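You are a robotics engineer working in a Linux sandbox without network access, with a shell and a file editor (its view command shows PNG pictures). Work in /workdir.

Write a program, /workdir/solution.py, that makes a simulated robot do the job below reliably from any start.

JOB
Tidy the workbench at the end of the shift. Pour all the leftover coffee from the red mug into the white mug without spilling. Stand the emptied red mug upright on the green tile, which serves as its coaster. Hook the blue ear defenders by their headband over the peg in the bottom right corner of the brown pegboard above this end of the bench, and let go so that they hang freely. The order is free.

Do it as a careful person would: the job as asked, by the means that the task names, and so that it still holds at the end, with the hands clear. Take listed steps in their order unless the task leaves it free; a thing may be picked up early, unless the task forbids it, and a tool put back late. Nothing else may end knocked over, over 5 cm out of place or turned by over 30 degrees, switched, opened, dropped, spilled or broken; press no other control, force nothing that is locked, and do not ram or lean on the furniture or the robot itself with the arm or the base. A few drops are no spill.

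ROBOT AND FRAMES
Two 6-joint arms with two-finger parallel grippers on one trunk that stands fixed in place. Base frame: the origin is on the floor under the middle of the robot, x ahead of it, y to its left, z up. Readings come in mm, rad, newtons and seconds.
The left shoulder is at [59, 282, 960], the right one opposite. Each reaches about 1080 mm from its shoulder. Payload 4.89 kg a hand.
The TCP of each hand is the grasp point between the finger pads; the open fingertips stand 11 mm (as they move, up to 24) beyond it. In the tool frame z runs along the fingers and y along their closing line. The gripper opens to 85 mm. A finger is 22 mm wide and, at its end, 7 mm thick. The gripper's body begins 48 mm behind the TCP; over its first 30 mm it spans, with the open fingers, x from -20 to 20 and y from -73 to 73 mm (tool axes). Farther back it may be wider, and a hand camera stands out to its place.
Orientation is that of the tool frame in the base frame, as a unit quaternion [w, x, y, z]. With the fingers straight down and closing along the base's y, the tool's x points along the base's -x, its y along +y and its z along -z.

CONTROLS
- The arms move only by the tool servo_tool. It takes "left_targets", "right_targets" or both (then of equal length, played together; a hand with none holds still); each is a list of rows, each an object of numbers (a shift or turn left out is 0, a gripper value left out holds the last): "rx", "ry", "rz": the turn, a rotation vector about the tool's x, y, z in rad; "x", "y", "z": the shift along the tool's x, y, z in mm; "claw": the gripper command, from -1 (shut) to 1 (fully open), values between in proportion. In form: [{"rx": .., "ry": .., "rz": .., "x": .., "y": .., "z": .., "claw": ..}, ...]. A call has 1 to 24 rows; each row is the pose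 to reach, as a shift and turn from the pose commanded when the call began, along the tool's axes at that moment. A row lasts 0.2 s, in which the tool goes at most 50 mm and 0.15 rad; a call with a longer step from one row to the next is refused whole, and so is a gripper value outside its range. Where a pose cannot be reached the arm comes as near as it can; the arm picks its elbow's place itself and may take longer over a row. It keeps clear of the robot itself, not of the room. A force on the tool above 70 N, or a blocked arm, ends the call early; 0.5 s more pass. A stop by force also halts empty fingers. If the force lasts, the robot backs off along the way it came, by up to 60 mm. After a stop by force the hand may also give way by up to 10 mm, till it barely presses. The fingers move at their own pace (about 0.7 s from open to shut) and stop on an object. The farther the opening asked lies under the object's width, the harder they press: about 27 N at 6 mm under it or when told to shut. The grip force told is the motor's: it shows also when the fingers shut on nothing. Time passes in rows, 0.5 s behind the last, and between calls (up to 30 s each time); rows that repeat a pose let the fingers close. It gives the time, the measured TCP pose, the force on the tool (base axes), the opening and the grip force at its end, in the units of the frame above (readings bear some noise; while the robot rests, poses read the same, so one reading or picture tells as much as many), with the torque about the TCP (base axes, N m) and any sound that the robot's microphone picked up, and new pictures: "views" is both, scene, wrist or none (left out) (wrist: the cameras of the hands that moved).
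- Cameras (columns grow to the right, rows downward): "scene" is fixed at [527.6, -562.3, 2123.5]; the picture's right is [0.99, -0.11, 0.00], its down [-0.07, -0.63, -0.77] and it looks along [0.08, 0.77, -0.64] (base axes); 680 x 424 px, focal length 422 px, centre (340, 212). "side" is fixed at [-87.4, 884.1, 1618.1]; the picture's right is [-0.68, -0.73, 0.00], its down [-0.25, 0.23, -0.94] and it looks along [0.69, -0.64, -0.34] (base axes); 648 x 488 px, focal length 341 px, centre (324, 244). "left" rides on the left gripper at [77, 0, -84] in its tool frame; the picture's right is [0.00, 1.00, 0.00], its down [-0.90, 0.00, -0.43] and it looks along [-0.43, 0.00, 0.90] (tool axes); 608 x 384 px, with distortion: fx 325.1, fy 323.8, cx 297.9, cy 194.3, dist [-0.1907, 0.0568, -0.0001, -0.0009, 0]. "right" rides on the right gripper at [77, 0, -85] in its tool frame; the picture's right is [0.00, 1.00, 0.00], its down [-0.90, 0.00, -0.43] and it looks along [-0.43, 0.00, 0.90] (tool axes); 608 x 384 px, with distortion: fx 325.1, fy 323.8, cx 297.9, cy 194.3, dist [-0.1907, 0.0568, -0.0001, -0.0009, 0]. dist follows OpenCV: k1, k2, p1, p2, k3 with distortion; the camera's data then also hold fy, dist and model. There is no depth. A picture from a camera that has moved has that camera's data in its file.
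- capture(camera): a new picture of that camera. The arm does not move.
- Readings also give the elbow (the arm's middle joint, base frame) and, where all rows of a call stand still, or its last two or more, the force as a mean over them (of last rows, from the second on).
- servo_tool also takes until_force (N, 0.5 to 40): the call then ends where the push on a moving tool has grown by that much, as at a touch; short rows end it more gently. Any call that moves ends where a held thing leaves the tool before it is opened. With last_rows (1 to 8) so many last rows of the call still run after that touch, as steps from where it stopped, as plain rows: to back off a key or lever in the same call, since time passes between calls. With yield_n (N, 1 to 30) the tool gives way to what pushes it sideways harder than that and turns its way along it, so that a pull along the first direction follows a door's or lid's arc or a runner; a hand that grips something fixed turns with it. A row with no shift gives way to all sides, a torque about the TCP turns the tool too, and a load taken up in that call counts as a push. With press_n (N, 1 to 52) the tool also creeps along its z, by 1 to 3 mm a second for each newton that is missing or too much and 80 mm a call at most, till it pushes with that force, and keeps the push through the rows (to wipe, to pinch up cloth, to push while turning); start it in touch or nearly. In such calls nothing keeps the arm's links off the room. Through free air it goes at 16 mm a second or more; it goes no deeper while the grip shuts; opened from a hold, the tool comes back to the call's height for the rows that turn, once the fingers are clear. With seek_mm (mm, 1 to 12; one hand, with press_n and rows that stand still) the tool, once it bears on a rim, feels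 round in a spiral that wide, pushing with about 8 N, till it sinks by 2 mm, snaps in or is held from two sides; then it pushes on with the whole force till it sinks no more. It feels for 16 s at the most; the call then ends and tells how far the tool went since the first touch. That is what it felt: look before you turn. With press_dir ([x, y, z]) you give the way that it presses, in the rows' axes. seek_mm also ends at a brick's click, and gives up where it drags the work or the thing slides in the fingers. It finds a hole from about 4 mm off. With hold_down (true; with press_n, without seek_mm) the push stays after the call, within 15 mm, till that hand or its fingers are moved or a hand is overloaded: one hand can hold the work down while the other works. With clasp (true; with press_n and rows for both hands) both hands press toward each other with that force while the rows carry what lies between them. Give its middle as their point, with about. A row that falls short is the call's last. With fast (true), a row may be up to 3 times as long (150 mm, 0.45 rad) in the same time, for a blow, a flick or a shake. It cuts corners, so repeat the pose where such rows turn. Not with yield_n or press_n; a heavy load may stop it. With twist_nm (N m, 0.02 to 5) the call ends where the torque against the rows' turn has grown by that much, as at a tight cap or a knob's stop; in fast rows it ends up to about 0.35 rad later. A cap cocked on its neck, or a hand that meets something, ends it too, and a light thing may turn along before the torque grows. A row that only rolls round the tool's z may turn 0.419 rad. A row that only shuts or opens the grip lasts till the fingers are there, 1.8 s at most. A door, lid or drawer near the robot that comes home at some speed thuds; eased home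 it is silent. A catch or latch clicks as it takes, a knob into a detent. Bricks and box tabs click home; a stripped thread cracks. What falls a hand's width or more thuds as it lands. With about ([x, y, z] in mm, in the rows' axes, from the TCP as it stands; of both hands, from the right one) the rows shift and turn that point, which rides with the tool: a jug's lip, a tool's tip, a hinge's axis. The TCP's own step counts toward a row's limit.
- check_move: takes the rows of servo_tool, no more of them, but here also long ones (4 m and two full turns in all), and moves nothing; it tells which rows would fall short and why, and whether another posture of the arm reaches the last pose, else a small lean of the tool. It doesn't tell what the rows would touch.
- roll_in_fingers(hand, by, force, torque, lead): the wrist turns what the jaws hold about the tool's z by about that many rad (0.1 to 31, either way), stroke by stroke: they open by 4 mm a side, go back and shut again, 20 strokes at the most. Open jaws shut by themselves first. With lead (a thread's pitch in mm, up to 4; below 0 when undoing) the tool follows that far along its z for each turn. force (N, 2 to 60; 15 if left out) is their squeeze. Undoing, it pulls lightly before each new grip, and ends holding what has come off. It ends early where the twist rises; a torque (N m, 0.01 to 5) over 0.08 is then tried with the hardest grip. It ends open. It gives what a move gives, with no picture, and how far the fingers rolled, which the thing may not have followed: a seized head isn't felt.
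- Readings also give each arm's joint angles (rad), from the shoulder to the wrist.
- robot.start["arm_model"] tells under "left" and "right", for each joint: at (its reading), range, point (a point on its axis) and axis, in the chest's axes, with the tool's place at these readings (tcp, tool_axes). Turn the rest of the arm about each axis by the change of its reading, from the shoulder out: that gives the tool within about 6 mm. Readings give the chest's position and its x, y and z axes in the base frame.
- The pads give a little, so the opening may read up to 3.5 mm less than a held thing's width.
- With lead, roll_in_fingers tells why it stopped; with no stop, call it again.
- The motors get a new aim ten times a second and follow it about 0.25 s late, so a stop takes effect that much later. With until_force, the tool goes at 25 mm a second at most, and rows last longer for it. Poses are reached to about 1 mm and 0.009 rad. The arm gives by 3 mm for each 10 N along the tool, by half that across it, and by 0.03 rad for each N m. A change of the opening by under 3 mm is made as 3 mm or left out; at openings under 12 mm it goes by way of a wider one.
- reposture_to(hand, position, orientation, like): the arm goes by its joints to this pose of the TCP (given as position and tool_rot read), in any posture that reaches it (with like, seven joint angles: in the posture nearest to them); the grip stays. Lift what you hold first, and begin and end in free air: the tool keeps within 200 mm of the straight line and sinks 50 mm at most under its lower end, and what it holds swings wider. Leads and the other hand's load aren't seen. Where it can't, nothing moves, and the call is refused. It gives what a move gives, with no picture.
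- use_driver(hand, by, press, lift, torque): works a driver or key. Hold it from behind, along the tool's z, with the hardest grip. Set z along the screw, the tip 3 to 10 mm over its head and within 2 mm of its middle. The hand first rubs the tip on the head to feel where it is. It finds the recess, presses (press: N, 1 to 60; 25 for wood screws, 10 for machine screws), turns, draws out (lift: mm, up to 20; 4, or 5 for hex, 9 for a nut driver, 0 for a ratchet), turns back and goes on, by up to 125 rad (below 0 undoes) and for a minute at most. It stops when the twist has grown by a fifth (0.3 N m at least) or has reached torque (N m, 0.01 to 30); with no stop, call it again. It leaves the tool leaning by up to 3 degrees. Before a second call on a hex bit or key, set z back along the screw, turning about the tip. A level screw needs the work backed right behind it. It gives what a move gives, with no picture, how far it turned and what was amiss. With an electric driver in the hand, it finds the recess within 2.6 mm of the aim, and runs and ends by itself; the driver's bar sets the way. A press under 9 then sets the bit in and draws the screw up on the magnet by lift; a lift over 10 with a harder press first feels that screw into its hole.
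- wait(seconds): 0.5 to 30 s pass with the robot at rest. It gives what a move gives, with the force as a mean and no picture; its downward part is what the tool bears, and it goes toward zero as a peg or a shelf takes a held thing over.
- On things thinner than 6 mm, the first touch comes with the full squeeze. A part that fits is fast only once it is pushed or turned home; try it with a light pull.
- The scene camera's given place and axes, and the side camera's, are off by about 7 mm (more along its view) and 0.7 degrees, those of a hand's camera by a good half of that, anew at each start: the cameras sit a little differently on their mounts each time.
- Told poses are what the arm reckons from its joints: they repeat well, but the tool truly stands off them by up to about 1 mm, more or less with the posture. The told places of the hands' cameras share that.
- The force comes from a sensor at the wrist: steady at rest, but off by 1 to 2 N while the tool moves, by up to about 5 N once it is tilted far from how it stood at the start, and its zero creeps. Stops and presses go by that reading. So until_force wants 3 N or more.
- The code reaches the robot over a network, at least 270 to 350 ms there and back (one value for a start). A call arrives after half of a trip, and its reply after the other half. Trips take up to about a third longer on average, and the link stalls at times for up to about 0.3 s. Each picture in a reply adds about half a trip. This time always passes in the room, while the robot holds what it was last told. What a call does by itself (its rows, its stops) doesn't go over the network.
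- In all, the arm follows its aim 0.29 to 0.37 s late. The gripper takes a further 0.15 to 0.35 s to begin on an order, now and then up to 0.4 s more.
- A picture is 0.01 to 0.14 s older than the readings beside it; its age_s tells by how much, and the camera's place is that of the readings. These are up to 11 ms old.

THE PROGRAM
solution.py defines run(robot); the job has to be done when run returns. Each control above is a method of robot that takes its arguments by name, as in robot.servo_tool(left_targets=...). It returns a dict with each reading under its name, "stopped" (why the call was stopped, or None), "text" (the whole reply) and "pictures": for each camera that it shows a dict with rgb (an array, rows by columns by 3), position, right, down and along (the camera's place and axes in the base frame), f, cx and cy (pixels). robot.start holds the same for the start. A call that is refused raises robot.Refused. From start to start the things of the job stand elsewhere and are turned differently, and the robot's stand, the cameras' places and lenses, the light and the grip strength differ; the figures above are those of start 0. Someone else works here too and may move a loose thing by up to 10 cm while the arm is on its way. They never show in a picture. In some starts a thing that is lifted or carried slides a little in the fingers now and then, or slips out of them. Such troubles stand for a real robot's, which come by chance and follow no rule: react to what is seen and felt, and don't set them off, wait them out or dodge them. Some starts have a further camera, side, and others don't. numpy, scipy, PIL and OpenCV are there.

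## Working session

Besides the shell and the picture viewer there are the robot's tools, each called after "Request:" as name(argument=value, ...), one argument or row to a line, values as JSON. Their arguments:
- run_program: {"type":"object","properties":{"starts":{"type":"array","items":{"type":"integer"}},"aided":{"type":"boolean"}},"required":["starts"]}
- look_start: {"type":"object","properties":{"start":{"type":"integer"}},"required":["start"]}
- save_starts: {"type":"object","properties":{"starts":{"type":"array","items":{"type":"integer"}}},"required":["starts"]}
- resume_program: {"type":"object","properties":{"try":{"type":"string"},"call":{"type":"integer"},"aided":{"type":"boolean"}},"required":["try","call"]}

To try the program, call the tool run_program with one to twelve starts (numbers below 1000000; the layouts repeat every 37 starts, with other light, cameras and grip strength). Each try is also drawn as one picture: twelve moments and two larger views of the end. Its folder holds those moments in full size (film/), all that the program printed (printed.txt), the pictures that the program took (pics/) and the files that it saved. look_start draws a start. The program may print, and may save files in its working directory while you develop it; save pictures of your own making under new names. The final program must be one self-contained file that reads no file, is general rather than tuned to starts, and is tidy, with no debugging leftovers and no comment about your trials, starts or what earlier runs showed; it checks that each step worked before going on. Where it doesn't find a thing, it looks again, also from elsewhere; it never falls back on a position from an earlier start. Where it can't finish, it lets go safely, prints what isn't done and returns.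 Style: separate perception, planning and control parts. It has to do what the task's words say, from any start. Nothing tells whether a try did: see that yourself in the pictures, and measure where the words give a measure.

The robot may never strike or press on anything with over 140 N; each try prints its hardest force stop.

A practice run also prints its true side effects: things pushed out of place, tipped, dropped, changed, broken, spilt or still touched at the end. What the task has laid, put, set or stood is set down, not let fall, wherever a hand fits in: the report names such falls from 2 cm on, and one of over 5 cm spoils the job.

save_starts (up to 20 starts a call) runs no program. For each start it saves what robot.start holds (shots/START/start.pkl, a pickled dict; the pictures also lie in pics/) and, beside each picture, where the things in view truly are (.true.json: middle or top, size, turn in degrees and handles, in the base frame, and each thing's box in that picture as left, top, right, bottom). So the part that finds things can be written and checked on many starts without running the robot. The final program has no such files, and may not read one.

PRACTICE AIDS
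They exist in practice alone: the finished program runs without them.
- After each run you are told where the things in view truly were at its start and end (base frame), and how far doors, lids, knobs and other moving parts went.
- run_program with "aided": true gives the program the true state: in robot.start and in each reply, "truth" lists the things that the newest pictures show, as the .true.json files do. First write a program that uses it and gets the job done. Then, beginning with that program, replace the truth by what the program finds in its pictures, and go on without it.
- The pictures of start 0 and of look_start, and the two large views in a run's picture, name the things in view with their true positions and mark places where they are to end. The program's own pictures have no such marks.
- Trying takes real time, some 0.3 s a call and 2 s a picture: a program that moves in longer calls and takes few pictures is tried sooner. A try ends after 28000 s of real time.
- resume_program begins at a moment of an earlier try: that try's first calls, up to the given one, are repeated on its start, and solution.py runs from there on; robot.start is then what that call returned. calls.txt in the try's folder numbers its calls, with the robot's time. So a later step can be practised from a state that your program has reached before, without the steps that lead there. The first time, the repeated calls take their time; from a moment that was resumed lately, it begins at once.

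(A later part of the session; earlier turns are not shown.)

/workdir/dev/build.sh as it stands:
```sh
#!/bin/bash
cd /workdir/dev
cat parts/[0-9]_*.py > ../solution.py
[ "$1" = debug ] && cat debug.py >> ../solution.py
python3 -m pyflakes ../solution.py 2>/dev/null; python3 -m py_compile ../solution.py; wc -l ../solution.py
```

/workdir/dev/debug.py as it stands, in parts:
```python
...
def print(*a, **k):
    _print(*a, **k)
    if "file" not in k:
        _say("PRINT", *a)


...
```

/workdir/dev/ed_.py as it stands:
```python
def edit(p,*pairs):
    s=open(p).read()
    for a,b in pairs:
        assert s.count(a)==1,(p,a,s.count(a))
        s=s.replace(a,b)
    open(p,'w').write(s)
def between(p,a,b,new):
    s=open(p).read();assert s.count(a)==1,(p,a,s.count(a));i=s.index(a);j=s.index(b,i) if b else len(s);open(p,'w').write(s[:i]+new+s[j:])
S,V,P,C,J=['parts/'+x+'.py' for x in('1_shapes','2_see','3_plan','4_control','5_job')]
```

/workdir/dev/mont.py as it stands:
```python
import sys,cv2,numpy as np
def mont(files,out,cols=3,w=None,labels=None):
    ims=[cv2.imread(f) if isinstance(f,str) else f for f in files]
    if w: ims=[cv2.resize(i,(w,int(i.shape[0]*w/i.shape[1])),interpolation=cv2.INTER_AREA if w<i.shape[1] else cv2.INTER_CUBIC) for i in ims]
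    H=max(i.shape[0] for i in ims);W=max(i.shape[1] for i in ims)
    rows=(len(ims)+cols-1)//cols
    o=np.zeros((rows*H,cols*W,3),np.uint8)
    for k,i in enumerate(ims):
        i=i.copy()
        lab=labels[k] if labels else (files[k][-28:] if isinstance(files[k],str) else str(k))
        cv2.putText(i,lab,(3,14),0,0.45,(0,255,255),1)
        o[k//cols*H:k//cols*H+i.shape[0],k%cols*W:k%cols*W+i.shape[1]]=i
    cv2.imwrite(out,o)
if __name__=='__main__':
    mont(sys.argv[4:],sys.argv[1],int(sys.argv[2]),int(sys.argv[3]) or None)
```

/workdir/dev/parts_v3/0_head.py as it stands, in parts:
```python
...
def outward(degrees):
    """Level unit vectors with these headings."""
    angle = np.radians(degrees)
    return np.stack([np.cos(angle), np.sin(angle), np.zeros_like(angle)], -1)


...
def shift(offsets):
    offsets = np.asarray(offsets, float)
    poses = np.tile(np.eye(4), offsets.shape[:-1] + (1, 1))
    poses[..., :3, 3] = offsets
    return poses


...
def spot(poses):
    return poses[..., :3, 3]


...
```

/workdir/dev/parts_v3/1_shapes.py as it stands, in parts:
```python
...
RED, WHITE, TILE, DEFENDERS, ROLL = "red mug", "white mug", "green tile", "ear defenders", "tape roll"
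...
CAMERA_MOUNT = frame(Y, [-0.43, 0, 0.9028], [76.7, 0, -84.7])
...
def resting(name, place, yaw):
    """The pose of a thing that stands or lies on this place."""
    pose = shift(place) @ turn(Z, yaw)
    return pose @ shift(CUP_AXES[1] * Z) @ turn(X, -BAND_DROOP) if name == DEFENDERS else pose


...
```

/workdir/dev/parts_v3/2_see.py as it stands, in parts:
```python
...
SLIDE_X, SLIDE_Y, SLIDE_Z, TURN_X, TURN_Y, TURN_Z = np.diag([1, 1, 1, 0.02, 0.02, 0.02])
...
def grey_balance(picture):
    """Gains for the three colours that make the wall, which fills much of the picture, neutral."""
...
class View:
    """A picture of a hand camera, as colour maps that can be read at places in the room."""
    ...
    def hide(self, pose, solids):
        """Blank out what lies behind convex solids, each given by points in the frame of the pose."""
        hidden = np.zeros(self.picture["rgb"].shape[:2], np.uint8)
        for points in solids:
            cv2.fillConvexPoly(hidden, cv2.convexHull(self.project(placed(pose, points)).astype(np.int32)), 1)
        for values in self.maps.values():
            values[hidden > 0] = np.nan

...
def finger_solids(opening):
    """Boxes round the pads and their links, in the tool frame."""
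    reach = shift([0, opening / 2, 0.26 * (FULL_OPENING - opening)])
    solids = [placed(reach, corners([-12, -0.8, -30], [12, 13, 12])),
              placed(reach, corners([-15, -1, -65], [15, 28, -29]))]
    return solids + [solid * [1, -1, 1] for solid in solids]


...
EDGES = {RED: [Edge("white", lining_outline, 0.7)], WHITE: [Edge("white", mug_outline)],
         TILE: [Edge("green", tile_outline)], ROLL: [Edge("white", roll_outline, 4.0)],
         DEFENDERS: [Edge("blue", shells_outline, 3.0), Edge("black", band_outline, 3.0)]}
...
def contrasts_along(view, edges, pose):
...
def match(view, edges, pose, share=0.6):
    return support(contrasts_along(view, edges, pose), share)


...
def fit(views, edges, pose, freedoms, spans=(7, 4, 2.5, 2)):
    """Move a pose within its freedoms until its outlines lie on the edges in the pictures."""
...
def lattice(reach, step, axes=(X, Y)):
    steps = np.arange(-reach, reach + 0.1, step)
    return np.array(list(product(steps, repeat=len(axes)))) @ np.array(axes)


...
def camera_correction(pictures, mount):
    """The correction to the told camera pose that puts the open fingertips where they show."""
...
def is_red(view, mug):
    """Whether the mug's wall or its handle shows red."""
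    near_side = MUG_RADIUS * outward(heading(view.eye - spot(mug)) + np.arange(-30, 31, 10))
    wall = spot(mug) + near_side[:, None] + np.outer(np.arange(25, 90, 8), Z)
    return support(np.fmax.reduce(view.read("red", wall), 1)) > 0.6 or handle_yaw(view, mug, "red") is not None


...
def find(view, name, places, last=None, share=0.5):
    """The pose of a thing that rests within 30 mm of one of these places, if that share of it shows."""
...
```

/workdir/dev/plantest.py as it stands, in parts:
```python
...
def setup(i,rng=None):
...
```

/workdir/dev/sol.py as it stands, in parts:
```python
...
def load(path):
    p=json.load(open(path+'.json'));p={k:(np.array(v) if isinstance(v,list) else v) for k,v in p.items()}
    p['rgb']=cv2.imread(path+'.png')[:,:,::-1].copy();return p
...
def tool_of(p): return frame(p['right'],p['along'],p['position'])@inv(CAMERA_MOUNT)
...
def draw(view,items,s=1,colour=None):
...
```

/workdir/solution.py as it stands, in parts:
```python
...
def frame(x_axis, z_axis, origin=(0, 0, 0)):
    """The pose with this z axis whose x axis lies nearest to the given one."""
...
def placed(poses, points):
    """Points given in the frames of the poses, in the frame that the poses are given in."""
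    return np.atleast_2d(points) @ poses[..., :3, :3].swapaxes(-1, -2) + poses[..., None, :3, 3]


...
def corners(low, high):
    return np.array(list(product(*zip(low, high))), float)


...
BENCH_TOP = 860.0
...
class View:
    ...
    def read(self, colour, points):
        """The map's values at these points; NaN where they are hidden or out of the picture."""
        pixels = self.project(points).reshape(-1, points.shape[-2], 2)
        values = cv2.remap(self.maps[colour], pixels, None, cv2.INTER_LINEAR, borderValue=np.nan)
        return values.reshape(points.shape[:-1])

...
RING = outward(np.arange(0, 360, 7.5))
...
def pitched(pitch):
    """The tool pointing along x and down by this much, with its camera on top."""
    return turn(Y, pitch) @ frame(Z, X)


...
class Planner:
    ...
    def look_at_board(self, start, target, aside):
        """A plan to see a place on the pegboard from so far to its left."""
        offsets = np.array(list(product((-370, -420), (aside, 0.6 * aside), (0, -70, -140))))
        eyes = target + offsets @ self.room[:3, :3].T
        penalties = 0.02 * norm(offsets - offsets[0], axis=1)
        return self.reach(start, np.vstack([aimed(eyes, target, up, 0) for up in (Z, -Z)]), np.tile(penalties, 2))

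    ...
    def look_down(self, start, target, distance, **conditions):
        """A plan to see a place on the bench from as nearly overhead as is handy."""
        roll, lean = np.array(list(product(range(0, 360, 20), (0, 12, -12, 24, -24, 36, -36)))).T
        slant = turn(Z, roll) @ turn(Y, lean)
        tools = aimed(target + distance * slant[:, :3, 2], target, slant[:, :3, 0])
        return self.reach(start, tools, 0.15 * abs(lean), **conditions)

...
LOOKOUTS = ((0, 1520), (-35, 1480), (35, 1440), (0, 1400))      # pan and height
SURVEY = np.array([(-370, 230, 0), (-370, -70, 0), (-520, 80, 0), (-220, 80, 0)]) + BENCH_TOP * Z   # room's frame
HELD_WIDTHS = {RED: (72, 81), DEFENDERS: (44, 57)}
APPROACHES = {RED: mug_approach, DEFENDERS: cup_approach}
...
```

View /workdir/runs/048_start122/film.png

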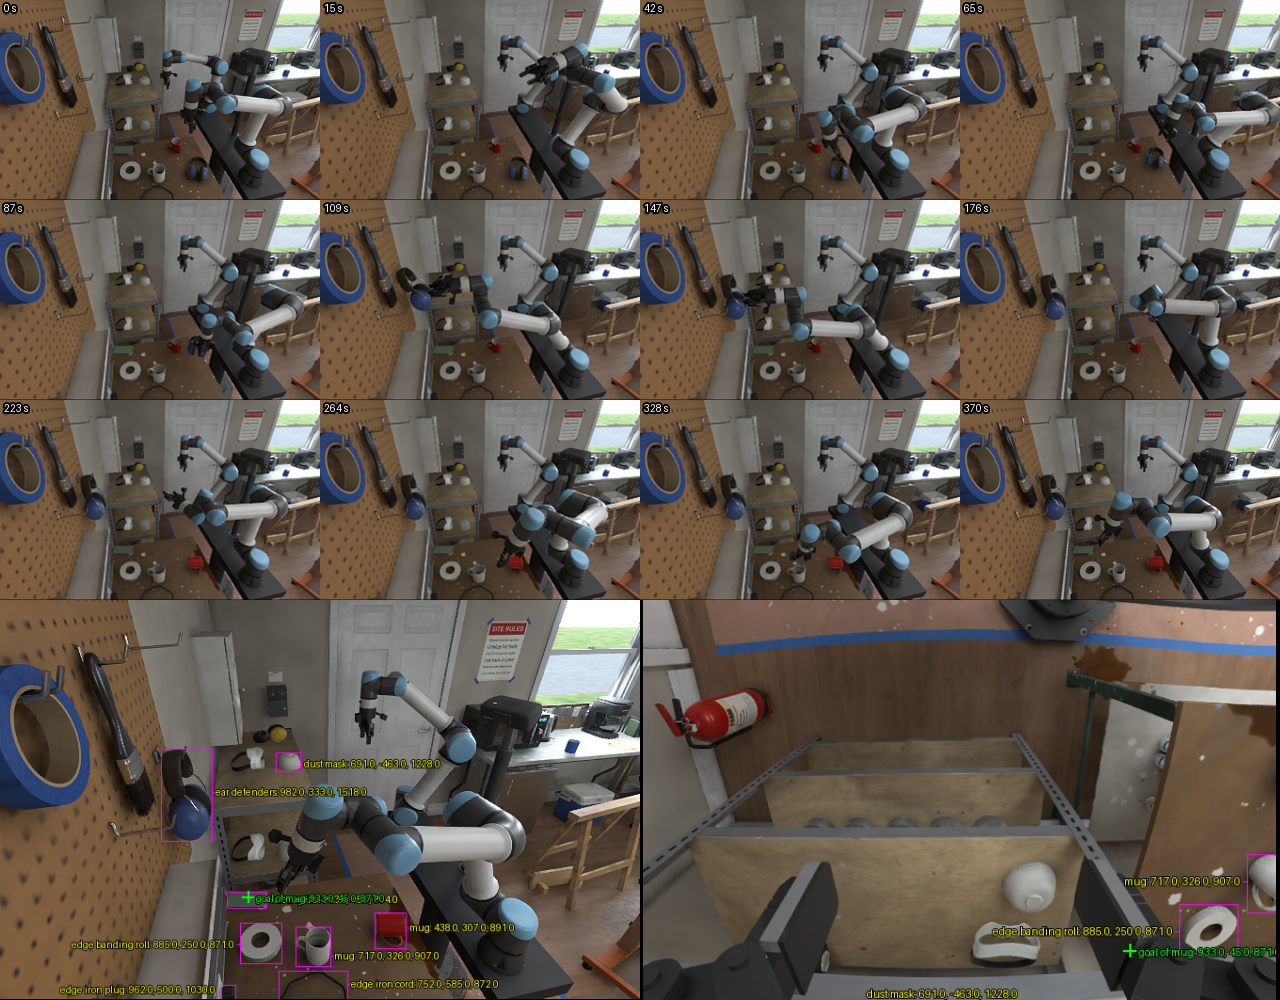

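Request:
run_program(
  starts=[131,132,133,134,135,136,137,138,139,140,141,142],
)

```text
start 131: the program ran to its end; ended at 274 s after 130 calls; force stops 0; side effects: none; picture: runs/049_start131/film.png
truly, at the start (base frame, mm): mug middle [410.0, 107.0, 907.0], turned 177.0 degrees; mug middle [839.0, 64.0, 907.0], turned -65.0 degrees; subway tile middle [678.0, 45.0, 864.0], turned 5.0 degrees; ear defenders middle [571.0, 270.0, 901.0], turned -113.0 degrees; bottom right south pegboard hook top [995.0, 332.0, 1602.0], turned -90.0 degrees; dust mask middle [691.0, -463.0, 1228.0], turned -94.0 degrees; safety goggles middle [884.0, -497.0, 1233.0], turned -84.0 degrees; dust mask middle [737.0, -239.0, 862.0], turned -80.0 degrees
truly, at the end (base frame, mm): mug middle [696.0, 39.0, 915.0], turned -20.0 degrees; mug middle [839.0, 64.0, 907.0], turned -64.0 degrees; subway tile middle [678.0, 45.0, 864.0], turned 5.0 degrees; ear defenders middle [982.0, 334.0, 1518.0], turned -89.0 degrees; bottom right south pegboard hook top [995.0, 332.0, 1602.0], turned -90.0 degrees; dust mask middle [691.0, -463.0, 1228.0], turned -94.0 degrees; edge banding roll middle [862.0, 250.0, 871.0], turned -90.0 degrees; dust mask middle [737.0, -239.0, 862.0], turned -80.0 degrees
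truly, parts that move: edge iron switch slides from 0 (shut) to 12 (open) mm: 0 at the start, 0 to 0 on the way, 0 at the end
All done.

start 132: the program ran to its end; ended at 340 s after 162 calls; force stops 0; side effects: none; picture: runs/049_start132/film.png
truly, at the start (base frame, mm): mug middle [394.0, 45.0, 907.0], turned 24.0 degrees; mug middle [383.0, 252.0, 907.0], turned 81.0 degrees; subway tile middle [684.0, 95.0, 864.0], turned 6.0 degrees; ear defenders middle [445.0, 466.0, 901.0], turned -158.0 degrees; bottom right south pegboard hook top [995.0, 332.0, 1602.0], turned -90.0 degrees; dust mask middle [691.0, -463.0, 1228.0], turned -94.0 degrees; safety goggles middle [884.0, -497.0, 1233.0], turned -84.0 degrees; dust mask middle [737.0, -239.0, 862.0], turned -80.0 degrees; edge banding roll middle [761.0, 250.0, 871.0], turned -90.0 degrees
truly, at the end (base frame, mm): mug middle [701.0, 101.0, 915.0], turned 15.0 degrees; mug middle [383.0, 252.0, 907.0], turned 81.0 degrees; subway tile middle [684.0, 95.0, 864.0], turned 6.0 degrees; ear defenders middle [983.0, 333.0, 1518.0], turned -90.0 degrees; bottom right south pegboard hook top [995.0, 332.0, 1602.0], turned -90.0 degrees; edge banding roll middle [761.0, 250.0, 871.0], turned -90.0 degrees; dust mask middle [691.0, -463.0, 1228.0], turned -94.0 degrees
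truly, parts that move: edge iron switch slides from 0 (shut) to 12 (open) mm: 0 at the start, 0 to 0 on the way, 0 at the end
Trying again: the left arm was stopped in row 9 (left hand): the held thing left the tool; the commanded pose is now the measured one.
Trying again: the red mug slid in the fingers.
All done.

start 133: the program ran to its end; ended at 293 s after 145 calls; force stops 0; side effects: none; picture: runs/049_start133/film.png
truly, at the start (base frame, mm): mug middle [370.0, 82.0, 907.0], turned 75.0 degrees; mug middle [704.0, 232.0, 907.0], turned -104.0 degrees; subway tile middle [773.0, 85.0, 864.0], turned 28.0 degrees; ear defenders middle [421.0, 440.0, 901.0], turned -83.0 degrees; bottom right south pegboard hook top [995.0, 332.0, 1602.0], turned -90.0 degrees; dust mask middle [691.0, -463.0, 1228.0], turned -94.0 degrees; safety goggles middle [884.0, -497.0, 1233.0], turned -84.0 degrees; dust mask middle [737.0, -239.0, 862.0], turned -80.0 degrees
truly, at the end (base frame, mm): mug middle [791.0, 82.0, 915.0], turned -10.0 degrees; mug middle [704.0, 232.0, 907.0], turned -104.0 degrees; subway tile middle [773.0, 85.0, 864.0], turned 28.0 degrees; ear defenders middle [983.0, 333.0, 1518.0], turned -91.0 degrees; bottom right south pegboard hook top [995.0, 332.0, 1602.0], turned -90.0 degrees; edge banding roll middle [864.0, 250.0, 871.0], turned -90.0 degrees; dust mask middle [691.0, -463.0, 1228.0], turned -94.0 degrees; dust mask middle [737.0, -239.0, 862.0], turned -80.0 degrees
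truly, parts that move: edge iron switch slides from 0 (shut) to 12 (open) mm: 0 at the start, 0 to 0 on the way, 0 at the end
Giving up on this step: not to be seen on the bench: red mug.
All done.

start 134: the program ran to its end; ended at 286 s after 134 calls; force stops 0; side effects: none; picture: runs/049_start134/film.png
truly, at the start (base frame, mm): mug middle [379.0, 108.0, 907.0], turned -109.0 degrees; mug middle [715.0, 220.0, 907.0], turned -137.0 degrees; subway tile middle [752.0, 64.0, 864.0], turned 39.0 degrees; ear defenders middle [514.0, 315.0, 901.0], turned 92.0 degrees; bottom right south pegboard hook top [995.0, 332.0, 1602.0], turned -90.0 degrees; dust mask middle [691.0, -463.0, 1228.0], turned -94.0 degrees; safety goggles middle [884.0, -497.0, 1233.0], turned -84.0 degrees; dust mask middle [737.0, -239.0, 862.0], turned -80.0 degrees
truly, at the end (base frame, mm): mug middle [767.0, 55.0, 915.0], turned -26.0 degrees; mug middle [715.0, 220.0, 907.0], turned -137.0 degrees; subway tile middle [752.0, 64.0, 864.0], turned 39.0 degrees; ear defenders middle [983.0, 333.0, 1518.0], turned -90.0 degrees; bottom right south pegboard hook top [995.0, 332.0, 1602.0], turned -90.0 degrees; edge banding roll middle [868.0, 250.0, 871.0], turned -90.0 degrees; dust mask middle [691.0, -463.0, 1228.0], turned -94.0 degrees; dust mask middle [737.0, -239.0, 862.0], turned -80.0 degrees
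truly, parts that move: edge iron switch slides from 0 (shut) to 12 (open) mm: 0 at the start, 0 to 0 on the way, 0 at the end
All done.

start 135: the program ran to its end; ended at 274 s after 129 calls; force stops 0; side effects: none; picture: runs/049_start135/film.png
truly, at the start (base frame, mm): mug middle [489.0, 170.0, 907.0], turned -143.0 degrees; mug middle [579.0, 337.0, 907.0], turned -18.0 degrees; subway tile middle [845.0, 101.0, 864.0], turned 148.0 degrees; ear defenders middle [426.0, 542.0, 901.0], turned 92.0 degrees; bottom right south pegboard hook top [995.0, 382.0, 1602.0], turned -90.0 degrees; dust mask middle [691.0, -413.0, 1228.0], turned -94.0 degrees; safety goggles middle [884.0, -447.0, 1233.0], turned -84.0 degrees; dust mask middle [737.0, -189.0, 862.0], turned -80.0 degrees
truly, at the end (base frame, mm): mug middle [862.0, 92.0, 915.0], turned -23.0 degrees; mug middle [579.0, 337.0, 907.0], turned -18.0 degrees; subway tile middle [845.0, 101.0, 864.0], turned 148.0 degrees; ear defenders middle [982.0, 384.0, 1518.0], turned -90.0 degrees; bottom right south pegboard hook top [995.0, 382.0, 1602.0], turned -90.0 degrees; edge banding roll middle [872.0, 300.0, 871.0], turned -90.0 degrees; dust mask middle [691.0, -413.0, 1228.0], turned -94.0 degrees; dust mask middle [737.0, -189.0, 862.0], turned -80.0 degrees
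truly, parts that move: edge iron switch slides from 0 (shut) to 12 (open) mm: 0 at the start, 0 to 0 on the way, 0 at the end
All done.

start 136: the program ran to its end; ended at 288 s after 137 calls; force stops 0; side effects: none; picture: runs/049_start136/film.png
truly, at the start (base frame, mm): mug middle [674.0, 155.0, 907.0], turned -174.0 degrees; mug middle [679.0, 303.0, 907.0], turned 77.0 degrees; subway tile middle [896.0, 65.0, 864.0], turned 63.0 degrees; ear defenders middle [468.0, 251.0, 901.0], turned 94.0 degrees; bottom right south pegboard hook top [995.0, 332.0, 1602.0], turned -90.0 degrees; safety goggles middle [884.0, -497.0, 1233.0], turned -84.0 degrees; dust mask middle [737.0, -239.0, 862.0], turned -80.0 degrees
truly, at the end (base frame, mm): mug middle [913.0, 58.0, 915.0], turned -18.0 degrees; mug middle [679.0, 303.0, 907.0], turned 77.0 degrees; subway tile middle [896.0, 65.0, 864.0], turned 63.0 degrees; ear defenders middle [982.0, 334.0, 1518.0], turned -90.0 degrees; bottom right south pegboard hook top [995.0, 332.0, 1602.0], turned -90.0 degrees; edge banding roll middle [848.0, 250.0, 871.0], turned -90.0 degrees; dust mask middle [691.0, -463.0, 1228.0], turned -94.0 degrees; dust mask middle [737.0, -239.0, 862.0], turned -80.0 degrees; edge iron plug middle [962.0, 500.0, 1030.0], turned -90.0 degrees
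truly, parts that move: edge iron switch slides from 0 (shut) to 12 (open) mm: 0 at the start, 0 to 0 on the way, 0 at the end
All done.

start 137: the program ran to its end; ended at 265 s after 128 calls; force stops 0; side effects: none; picture: runs/049_start137/film.png
truly, at the start (base frame, mm): mug middle [481.0, 126.0, 907.0], turned 87.0 degrees; mug middle [745.0, 265.0, 907.0], turned -97.0 degrees; subway tile middle [829.0, 71.0, 864.0], turned -35.0 degrees; ear defenders middle [562.0, 291.0, 901.0], turned -104.0 degrees; bottom right south pegboard hook top [995.0, 332.0, 1602.0], turned -90.0 degrees; dust mask middle [691.0, -463.0, 1228.0], turned -94.0 degrees; safety goggles middle [884.0, -497.0, 1233.0], turned -84.0 degrees; dust mask middle [737.0, -239.0, 862.0], turned -80.0 degrees
truly, at the end (base frame, mm): mug middle [842.0, 61.0, 915.0], turned -34.0 degrees; mug middle [745.0, 265.0, 907.0], turned -97.0 degrees; subway tile middle [829.0, 71.0, 864.0], turned -35.0 degrees; ear defenders middle [981.0, 334.0, 1518.0], turned -92.0 degrees; bottom right south pegboard hook top [995.0, 332.0, 1602.0], turned -90.0 degrees; edge banding roll middle [923.0, 250.0, 871.0], turned -90.0 degrees; dust mask middle [691.0, -463.0, 1228.0], turned -94.0 degrees; dust mask middle [737.0, -239.0, 862.0], turned -80.0 degrees
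truly, parts that move: edge iron switch slides from 0 (shut) to 12 (open) mm: 0 at the start, 0 to 0 on the way, 0 at the end
All done.

start 138: the program ran to its end; ended at 230 s after 113 calls; force stops 0; side effects: none; picture: runs/049_start138/film.png
truly, at the start (base frame, mm): mug middle [548.0, 84.0, 907.0], turned -68.0 degrees; mug middle [684.0, 228.0, 907.0], turned -12.0 degrees; subway tile middle [763.0, 78.0, 864.0], turned 83.0 degrees; ear defenders middle [535.0, 272.0, 901.0], turned 178.0 degrees; bottom right south pegboard hook top [995.0, 332.0, 1602.0], turned -90.0 degrees; dust mask middle [691.0, -463.0, 1228.0], turned -94.0 degrees; safety goggles middle [884.0, -497.0, 1233.0], turned -84.0 degrees; dust mask middle [737.0, -239.0, 862.0], turned -80.0 degrees
truly, at the end (base frame, mm): mug middle [776.0, 64.0, 915.0], turned -47.0 degrees; mug middle [684.0, 228.0, 907.0], turned -12.0 degrees; subway tile middle [763.0, 78.0, 864.0], turned 83.0 degrees; ear defenders middle [982.0, 333.0, 1518.0], turned -90.0 degrees; bottom right south pegboard hook top [995.0, 332.0, 1602.0], turned -90.0 degrees; edge banding roll middle [857.0, 250.0, 871.0], turned -90.0 degrees; dust mask middle [691.0, -463.0, 1228.0], turned -94.0 degrees; dust mask middle [737.0, -239.0, 862.0], turned -80.0 degrees
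truly, parts that move: edge iron switch slides from 0 (shut) to 12 (open) mm: 0 at the start, 0 to 0 on the way, 0 at the end
All done.

start 139: the program ran to its end; ended at 280 s after 132 calls; force stops 0; side effects: none; picture: runs/049_start139/film.png
truly, at the start (base frame, mm): mug middle [422.0, 146.0, 907.0], turned -163.0 degrees; mug middle [605.0, 316.0, 907.0], turned -152.0 degrees; subway tile middle [735.0, 62.0, 864.0], turned -13.0 degrees; ear defenders middle [410.0, 356.0, 901.0], turned -167.0 degrees; bottom right south pegboard hook top [995.0, 332.0, 1602.0], turned -90.0 degrees; dust mask middle [691.0, -463.0, 1228.0], turned -94.0 degrees; safety goggles middle [884.0, -497.0, 1233.0], turned -84.0 degrees; dust mask middle [737.0, -239.0, 862.0], turned -80.0 degrees; edge banding roll middle [758.0, 250.0, 871.0], turned -90.0 degrees
truly, at the end (base frame, mm): mug middle [749.0, 51.0, 915.0], turned -35.0 degrees; mug middle [605.0, 316.0, 907.0], turned -152.0 degrees; subway tile middle [735.0, 62.0, 864.0], turned -13.0 degrees; ear defenders middle [982.0, 334.0, 1518.0], turned -90.0 degrees; bottom right south pegboard hook top [995.0, 332.0, 1602.0], turned -90.0 degrees; edge banding roll middle [758.0, 250.0, 871.0], turned -90.0 degrees; dust mask middle [737.0, -239.0, 862.0], turned -80.0 degrees
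truly, parts that move: edge iron switch slides from 0 (shut) to 12 (open) mm: 0 at the start, 0 to 0 on the way, 0 at the end
All done.

start 140: the program ran to its end; ended at 273 s after 135 calls; force stops 0; side effects: none; picture: runs/049_start140/film.png
truly, at the start (base frame, mm): mug middle [385.0, -199.0, 907.0], turned -96.0 degrees; mug middle [637.0, -212.0, 907.0], turned -111.0 degrees; subway tile middle [474.0, -337.0, 864.0], turned -115.0 degrees; ear defenders middle [563.0, -24.0, 901.0], turned 164.0 degrees; bottom right south pegboard hook top [938.0, -469.0, 1602.0], turned -135.0 degrees; edge banding roll middle [713.0, -359.0, 871.0], turned -135.0 degrees
truly, at the end (base frame, mm): mug middle [481.0, -351.0, 915.0], turned -48.0 degrees; mug middle [637.0, -212.0, 907.0], turned -111.0 degrees; subway tile middle [474.0, -337.0, 864.0], turned -115.0 degrees; ear defenders middle [933.0, -458.0, 1518.0], turned -135.0 degrees; bottom right south pegboard hook top [938.0, -469.0, 1602.0], turned -135.0 degrees; edge banding roll middle [713.0, -359.0, 871.0], turned -135.0 degrees; dust mask middle [352.0, -691.0, 862.0], turned -125.0 degrees
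All done.

start 141: the program ran to its end; ended at 289 s after 131 calls; force stops 0; side effects: none; picture: runs/049_start141/film.png
truly, at the start (base frame, mm): mug middle [396.0, 101.0, 907.0], turned 94.0 degrees; mug middle [580.0, 320.0, 907.0], turned 158.0 degrees; subway tile middle [589.0, 123.0, 864.0], turned 79.0 degrees; ear defenders middle [384.0, 283.0, 901.0], turned -7.0 degrees; bottom right south pegboard hook top [995.0, 332.0, 1602.0], turned -90.0 degrees; dust mask middle [691.0, -463.0, 1228.0], turned -94.0 degrees; safety goggles middle [884.0, -497.0, 1233.0], turned -84.0 degrees; dust mask middle [737.0, -239.0, 862.0], turned -80.0 degrees; edge banding roll middle [753.0, 250.0, 871.0], turned -90.0 degrees
truly, at the end (base frame, mm): mug middle [609.0, 122.0, 915.0], turned -2.0 degrees; mug middle [580.0, 320.0, 907.0], turned 158.0 degrees; subway tile middle [589.0, 123.0, 864.0], turned 79.0 degrees; ear defenders middle [982.0, 333.0, 1518.0], turned -92.0 degrees; bottom right south pegboard hook top [995.0, 332.0, 1602.0], turned -90.0 degrees; edge banding roll middle [753.0, 250.0, 871.0], turned -90.0 degrees; dust mask middle [691.0, -463.0, 1228.0], turned -94.0 degrees
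truly, parts that move: edge iron switch slides from 0 (shut) to 12 (open) mm: 0 at the start, 0 to 0 on the way, 0 at the end
All done.

start 142: the program ran to its end; ended at 251 s after 116 calls; force stops 0; side effects: none; picture: runs/049_start142/film.png
truly, at the start (base frame, mm): mug middle [514.0, 68.0, 907.0], turned 33.0 degrees; mug middle [597.0, 246.0, 907.0], turned 4.0 degrees; subway tile middle [680.0, 73.0, 864.0], turned 100.0 degrees; ear defenders middle [421.0, 336.0, 901.0], turned 29.0 degrees; bottom right south pegboard hook top [995.0, 332.0, 1602.0], turned -90.0 degrees; dust mask middle [691.0, -463.0, 1228.0], turned -94.0 degrees; safety goggles middle [884.0, -497.0, 1233.0], turned -84.0 degrees; dust mask middle [737.0, -239.0, 862.0], turned -80.0 degrees
truly, at the end (base frame, mm): mug middle [694.0, 81.0, 915.0], turned 29.0 degrees; mug middle [597.0, 246.0, 907.0], turned 4.0 degrees; subway tile middle [680.0, 73.0, 864.0], turned 100.0 degrees; ear defenders middle [982.0, 334.0, 1518.0], turned -90.0 degrees; bottom right south pegboard hook top [995.0, 332.0, 1602.0], turned -90.0 degrees; dust mask middle [691.0, -463.0, 1228.0], turned -94.0 degrees; edge banding roll middle [885.0, 250.0, 871.0], turned -90.0 degrees; dust mask middle [737.0, -239.0, 862.0], turned -80.0 degrees
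truly, parts that move: edge iron switch slides from 0 (shut) to 12 (open) mm: 0 at the start, 0 to 0 on the way, 0 at the end
All done.
```

Request:
run_program(
  starts=[143],
)

```text
start 143: the program ran to its end; ended at 244 s after 114 calls; force stops 0; side effects: none; picture: runs/050_start143/film.png
truly, at the start (base frame, mm): mug middle [407.0, 59.0, 907.0], turned -122.0 degrees; mug middle [627.0, 254.0, 907.0], turned -130.0 degrees; subway tile middle [617.0, 75.0, 864.0], turned 5.0 degrees; ear defenders middle [462.0, 302.0, 901.0], turned -1.0 degrees; bottom right south pegboard hook top [995.0, 332.0, 1602.0], turned -90.0 degrees; dust mask middle [691.0, -463.0, 1228.0], turned -94.0 degrees; safety goggles middle [884.0, -497.0, 1233.0], turned -84.0 degrees; dust mask middle [737.0, -239.0, 862.0], turned -80.0 degrees
truly, at the end (base frame, mm): mug middle [615.0, 55.0, 915.0], turned -89.0 degrees; mug middle [627.0, 254.0, 907.0], turned -130.0 degrees; subway tile middle [617.0, 75.0, 864.0], turned 5.0 degrees; ear defenders middle [982.0, 334.0, 1518.0], turned -90.0 degrees; bottom right south pegboard hook top [995.0, 332.0, 1602.0], turned -90.0 degrees; edge banding roll middle [800.0, 200.0, 871.0], turned -90.0 degrees; dust mask middle [691.0, -463.0, 1228.0], turned -94.0 degrees
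truly, parts that move: edge iron switch slides from 0 (shut) to 12 (open) mm: 0 at the start, 0 to 0 on the way, 0 at the end
All done.
```

```bash
cd /workdir/dev; cat > /tmp/t.py <<'EOF'
from sol import *
d='/workdir/runs/049_start133/pics/'
fs=sorted(f[:-5] for f in glob.glob(d+'*_left.json'))
P=[load(f) for f in fs]
mount=inv(shift([0,0,0]))
ims=[];lab=[]
album=P[1:5]
corr=camera_correction(album,CAMERA_MOUNT);g=grey_balance(album[1])
mug=resting(RED,np.array([370,82,860])-18.5*outward(75.),75.)
for f,p in zip(fs,P):
    t=tool_of(p)
    if 1240<spot(t)[2]<1270 or 1090<spot(t)[2]<1120:
        v=View(p,corr,g);v.hide(t,finger_solids(85))
        m=fit([v],EDGES[RED],mug,[SLIDE_X,SLIDE_Y]);c=contrasts_along(v,EDGES[RED],m)
        print(f[-8:],spot(t),'match',round(match(v,EDGES[RED],m),2),'seen',np.isfinite(c).mean().round(2),'red',is_red(v,m),spot(m),'find',find(v,RED,spot(mug)[None]+lattice(60,60)) is not None)
        ims.append(np.clip(draw(v,[])*1.3,0,255).astype(np.uint8));lab.append(f[-8:])
mont(ims[:8],'/tmp/m1.png',4,w=456,labels=lab)
EOF
PYTHONPATH=.:$PYTHONPATH python /tmp/t.py
```

```text
024_left [ 669.3  523.5 1253.6] match 0.0 seen 0.0 red False [365.2  64.1 860. ] find False
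028_left [ 680.2  217.7 1255.6] match 0.0 seen 0.0 red True [365.2  64.1 860. ] find False
032_left [ 551.2  345.8 1254.6] match 0.45 seen 0.27 red True [363.5  63.4 860. ] find False
036_left [ 787.7  367.6 1254. ] match 0.0 seen 0.0 red True [365.2  64.1 860. ] find False
040_left [ 420.9  435.4 1115.3] match 0.0 seen 0.0 red True [365.2  64.1 860. ] find False
084_left [ 686.5  285.7 1115.2] match 0.0 seen 0.0 red True [365.2  64.1 860. ] find False
087_left [ 615.8  480.3 1254.9] match 0.0 seen 0.0 red False [365.2  64.1 860. ] find False
091_left [ 625.2  208.  1254. ] match 0.75 seen 0.6 red True [364.1  64.8 860. ] find True
094_left [ 468.7  346.6 1255. ] match 0.77 seen 1.0 red True [366.7  65.6 860. ] find True
098_left [ 769.1  344.3 1254.9] match 0.0 seen 0.0 red False [365.2  64.1 860. ] find False
101_left [ 400.3   93.9 1114.9] match 1.0 seen 1.0 red True [365.3  64.1 860. ] find True
125_left [ 301.4  116.6 1101.9] match 1.0 seen 1.0 red True [366.3  65.6 860. ] find True
```

View /tmp/m1.png

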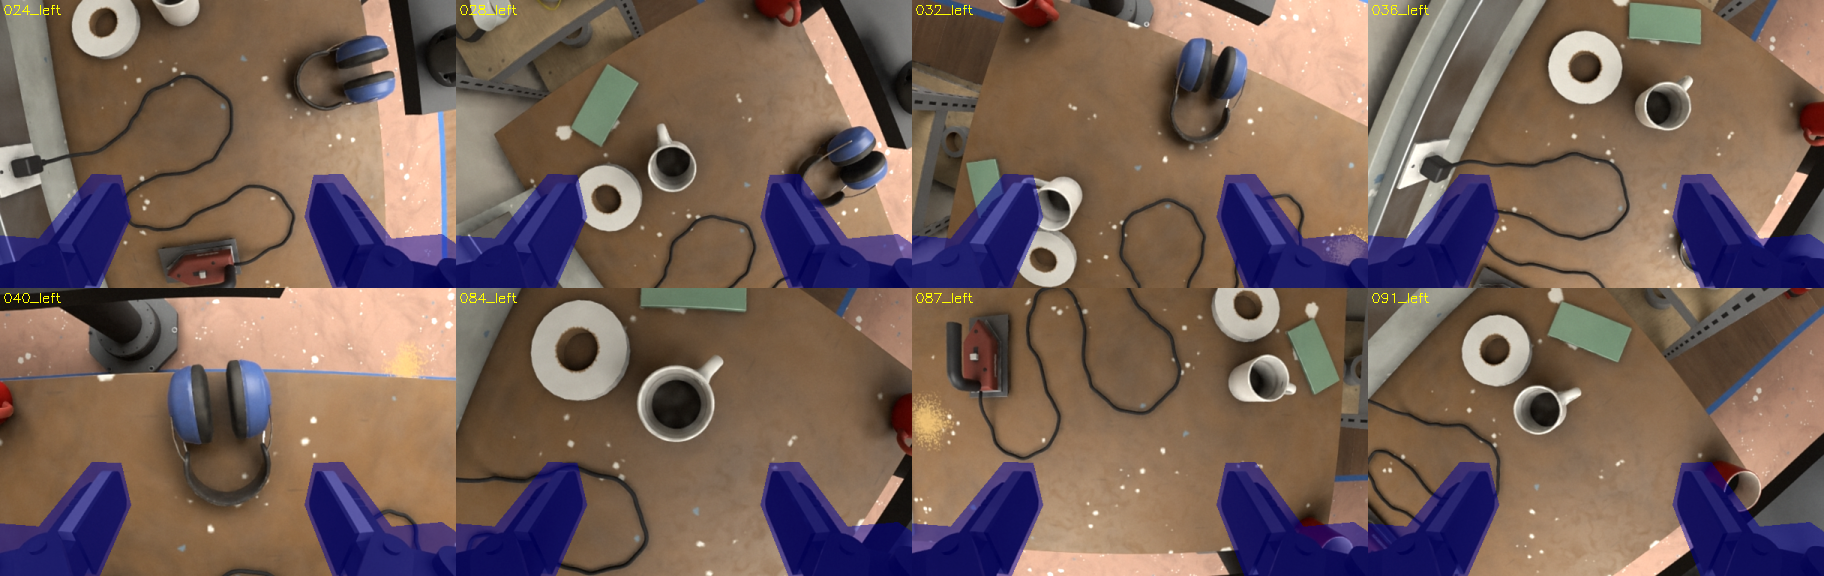

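```bash
cd /workdir/dev; cp -r parts parts_v4; cat > /tmp/e.py <<'EOF'
from ed_ import *
edit(J,("""SURVEY = np.array([(-370, 230, 0), (-370, -70, 0), (-520, 80, 0), (-220, 80, 0)]) + BENCH_TOP * Z   # room's frame
""","""# Places on the bench to look down on, in the room's frame: round its middle, then its corners.
SURVEY = np.array([(x, y, BENCH_TOP) for x, y in ((-370, 230), (-370, -70), (-520, 80), (-220, 80),
                                                  (-580, -140), (-580, 300), (-170, -140), (-170, 300))])
"""))
EOF
PYTHONPATH=.:$PYTHONPATH python /tmp/e.py; ./build.sh; cat > /tmp/t.py <<'EOF'
from plantest import *
p0=load('/workdir/runs/049_start133/pics/024_left')
grid=np.array([[x,y,BENCH_TOP] for x in range(-660,-85,25) for y in range(-220,400,25)],float)
rim=39*RING+95*Z
for i in range(int(sys.argv[1]),37,2):
    P,th,peg,room,_=setup(i);P.things.clear();cur=shift([480,P.arm.sign*330,1550])@pitched(0)
    cur=P.look_at_board(shift([450,P.arm.sign*330,1330])@frame(-X,-Z),placed(room,[0,100,1740])[0],130).poses[0]
    cov=[];seen=np.zeros(len(grid),bool);pts=placed(room,grid)[:,None]+rim
    for place in placed(room,SURVEY):
        try: cur=P.look_down(cur,place,500).poses[0]
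        except NoWay: cov.append('--');continue
        c=cur@CAMERA_MOUNT;v=View({**p0,'right':c[:3,0],'along':c[:3,2],'position':spot(c)},np.eye(4),np.ones(3));v.hide(cur,finger_solids(85))
        seen|=np.isfinite(v.read('white',pts)).mean(1)>0.8;cov.append(f'{100*seen.mean():.0f}')
    print(i,' '.join(cov[3:]),end=' | ')
EOF
export OMP_NUM_THREADS=1; PYTHONPATH=.:$PYTHONPATH python /tmp/t.py 0 > /tmp/p0.txt & PYTHONPATH=.:$PYTHONPATH python /tmp/t.py 1 > /tmp/p1.txt; wait; cat /tmp/p0.txt; echo; cat /tmp/p1.txt; awk 'length>120' ../solution.py
```

```text
1743 ../solution.py
0 98 99 99 99 100 | 2 98 99 99 99 100 | 4 98 99 99 99 100 | 6 95 96 96 97 100 | 
1 98 99 99 99 100 | 3 98 99 99 99 100 | Traceback (most recent call last):
  File "/tmp/t.py", line 7, in <module>
    cur=P.look_at_board(shift([450,P.arm.sign*330,1330])@frame(-X,-Z),placed(room,[0,100,1740])[0],130).poses[0]
        ~~~~~~~~~~~~~~~^^^^^^^^^^^^^^^^^^^^^^^^^^^^^^^^^^^^^^^^^^^^^^^^^^^^^^^^^^^^^^^^^^^^^^^^^^^^^^^^
  File "/workdir/dev/parts/3_plan.py", line 299, in look_at_board
    return self.reach(start, np.vstack([aimed(eyes, target, up, 0) for up in (Z, -Z)]), np.tile(penalties, 2))
           ~~~~~~~~~~^^^^^^^^^^^^^^^^^^^^^^^^^^^^^^^^^^^^^^^^^^^^^^^^^^^^^^^^^^^^^^^^^^^^^^^^^^^^^^^^^^^^^^^^^
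  File "/workdir/dev/parts/3_plan.py", line 287, in reach
    return self._best("a viewpoint", start, tools[:, None], costs, tools, **conditions)
           ~~~~~~~~~~^^^^^^^^^^^^^^^^^^^^^^^^^^^^^^^^^^^^^^^^^^^^^^^^^^^^^^^^^^^^^^^^^^
  File "/workdir/dev/parts/3_plan.py", line 280, in _best
    raise NoWay(f"there is no clear way to {what}")
sol.NoWay: there is no clear way to a viewpoint
Traceback (most recent call last):
  File "/tmp/t.py", line 7, in <module>
    cur=P.look_at_board(shift([450,P.arm.sign*330,1330])@frame(-X,-Z),placed(room,[0,100,1740])[0],130).poses[0]
        ~~~~~~~~~~~~~~~^^^^^^^^^^^^^^^^^^^^^^^^^^^^^^^^^^^^^^^^^^^^^^^^^^^^^^^^^^^^^^^^^^^^^^^^^^^^^^^^
  File "/workdir/dev/parts/3_plan.py", line 299, in look_at_board
    return self.reach(start, np.vstack([aimed(eyes, target, up, 0) for up in (Z, -Z)]), np.tile(penalties, 2))
           ~~~~~~~~~~^^^^^^^^^^^^^^^^^^^^^^^^^^^^^^^^^^^^^^^^^^^^^^^^^^^^^^^^^^^^^^^^^^^^^^^^^^^^^^^^^^^^^^^^^
  File "/workdir/dev/parts/3_plan.py", line 287, in reach
    return self._best("a viewpoint", start, tools[:, None], costs, tools, **conditions)
           ~~~~~~~~~~^^^^^^^^^^^^^^^^^^^^^^^^^^^^^^^^^^^^^^^^^^^^^^^^^^^^^^^^^^^^^^^^^^
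  File "/workdir/dev/parts/3_plan.py", line 280, in _best
    raise NoWay(f"there is no clear way to {what}")
sol.NoWay: there is no clear way to a viewpoint
```

```bash
cd /workdir/dev; python - <<'EOF'
s=open('/tmp/t.py').read()
s=s.replace("    cur=P.look_at_board(shift([450,P.arm.sign*330,1330])@frame(-X,-Z),placed(room,[0,100,1740])[0],130).poses[0]\n",
"""    for a in (130,0,-130):
        try: cur=P.look_at_board(shift([450,P.arm.sign*330,1330])@frame(-X,-Z),placed(room,[0,100,1740])[0],a).poses[0];break
        except NoWay: pass
""")
open('/tmp/t.py','w').write(s)
EOF
export OMP_NUM_THREADS=1; PYTHONPATH=.:$PYTHONPATH python /tmp/t.py 0 > /tmp/p0.txt 2>&1 & PYTHONPATH=.:$PYTHONPATH python /tmp/t.py 1 > /tmp/p1.txt 2>&1; wait; cat /tmp/p0.txt; echo; cat /tmp/p1.txt
```

```text
0 98 99 99 99 100 | 2 98 99 99 99 100 | 4 98 99 99 99 100 | 6 95 96 96 97 100 | 8 99 99 99 100 100 | 10 98 99 99 99 100 | 12 98 99 99 99 100 | 14 98 99 99 99 100 | 16 98 99 99 99 100 | 18 98 99 99 99 100 | 20 98 99 99 99 100 | 22 98 99 99 99 100 | 24 98 99 99 99 100 | 26 98 99 99 99 100 | 28 98 99 99 99 100 | 30 98 99 99 99 100 | 32 98 99 99 99 100 | 34 98 99 99 99 100 | 36 98 99 99 99 100 | 
1 98 99 99 99 100 | 3 98 99 99 99 100 | 5 99 99 99 100 100 | 7 98 99 99 99 100 | 9 98 99 99 99 100 | 11 98 99 99 99 100 | 13 98 99 99 99 100 | 15 98 99 99 99 100 | 17 98 99 99 99 100 | 19 97 97 97 100 100 | 21 98 99 99 99 100 | 23 98 99 99 99 100 | 25 98 99 99 99 100 | 27 98 99 99 99 100 | 29 99 99 99 100 100 | 31 98 99 99 99 100 | 33 98 99 99 99 100 | 35 98 99 99 99 100 | 
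```

```bash
cd /workdir/dev; ./build.sh; cp -r parts parts_v5; md5sum ../solution.py; grep -c -E "pickle|trace|truth" ../solution.py
```

```text
1743 ../solution.py
6c335765190b0de18821179ea9c53492  ../solution.py
0
```

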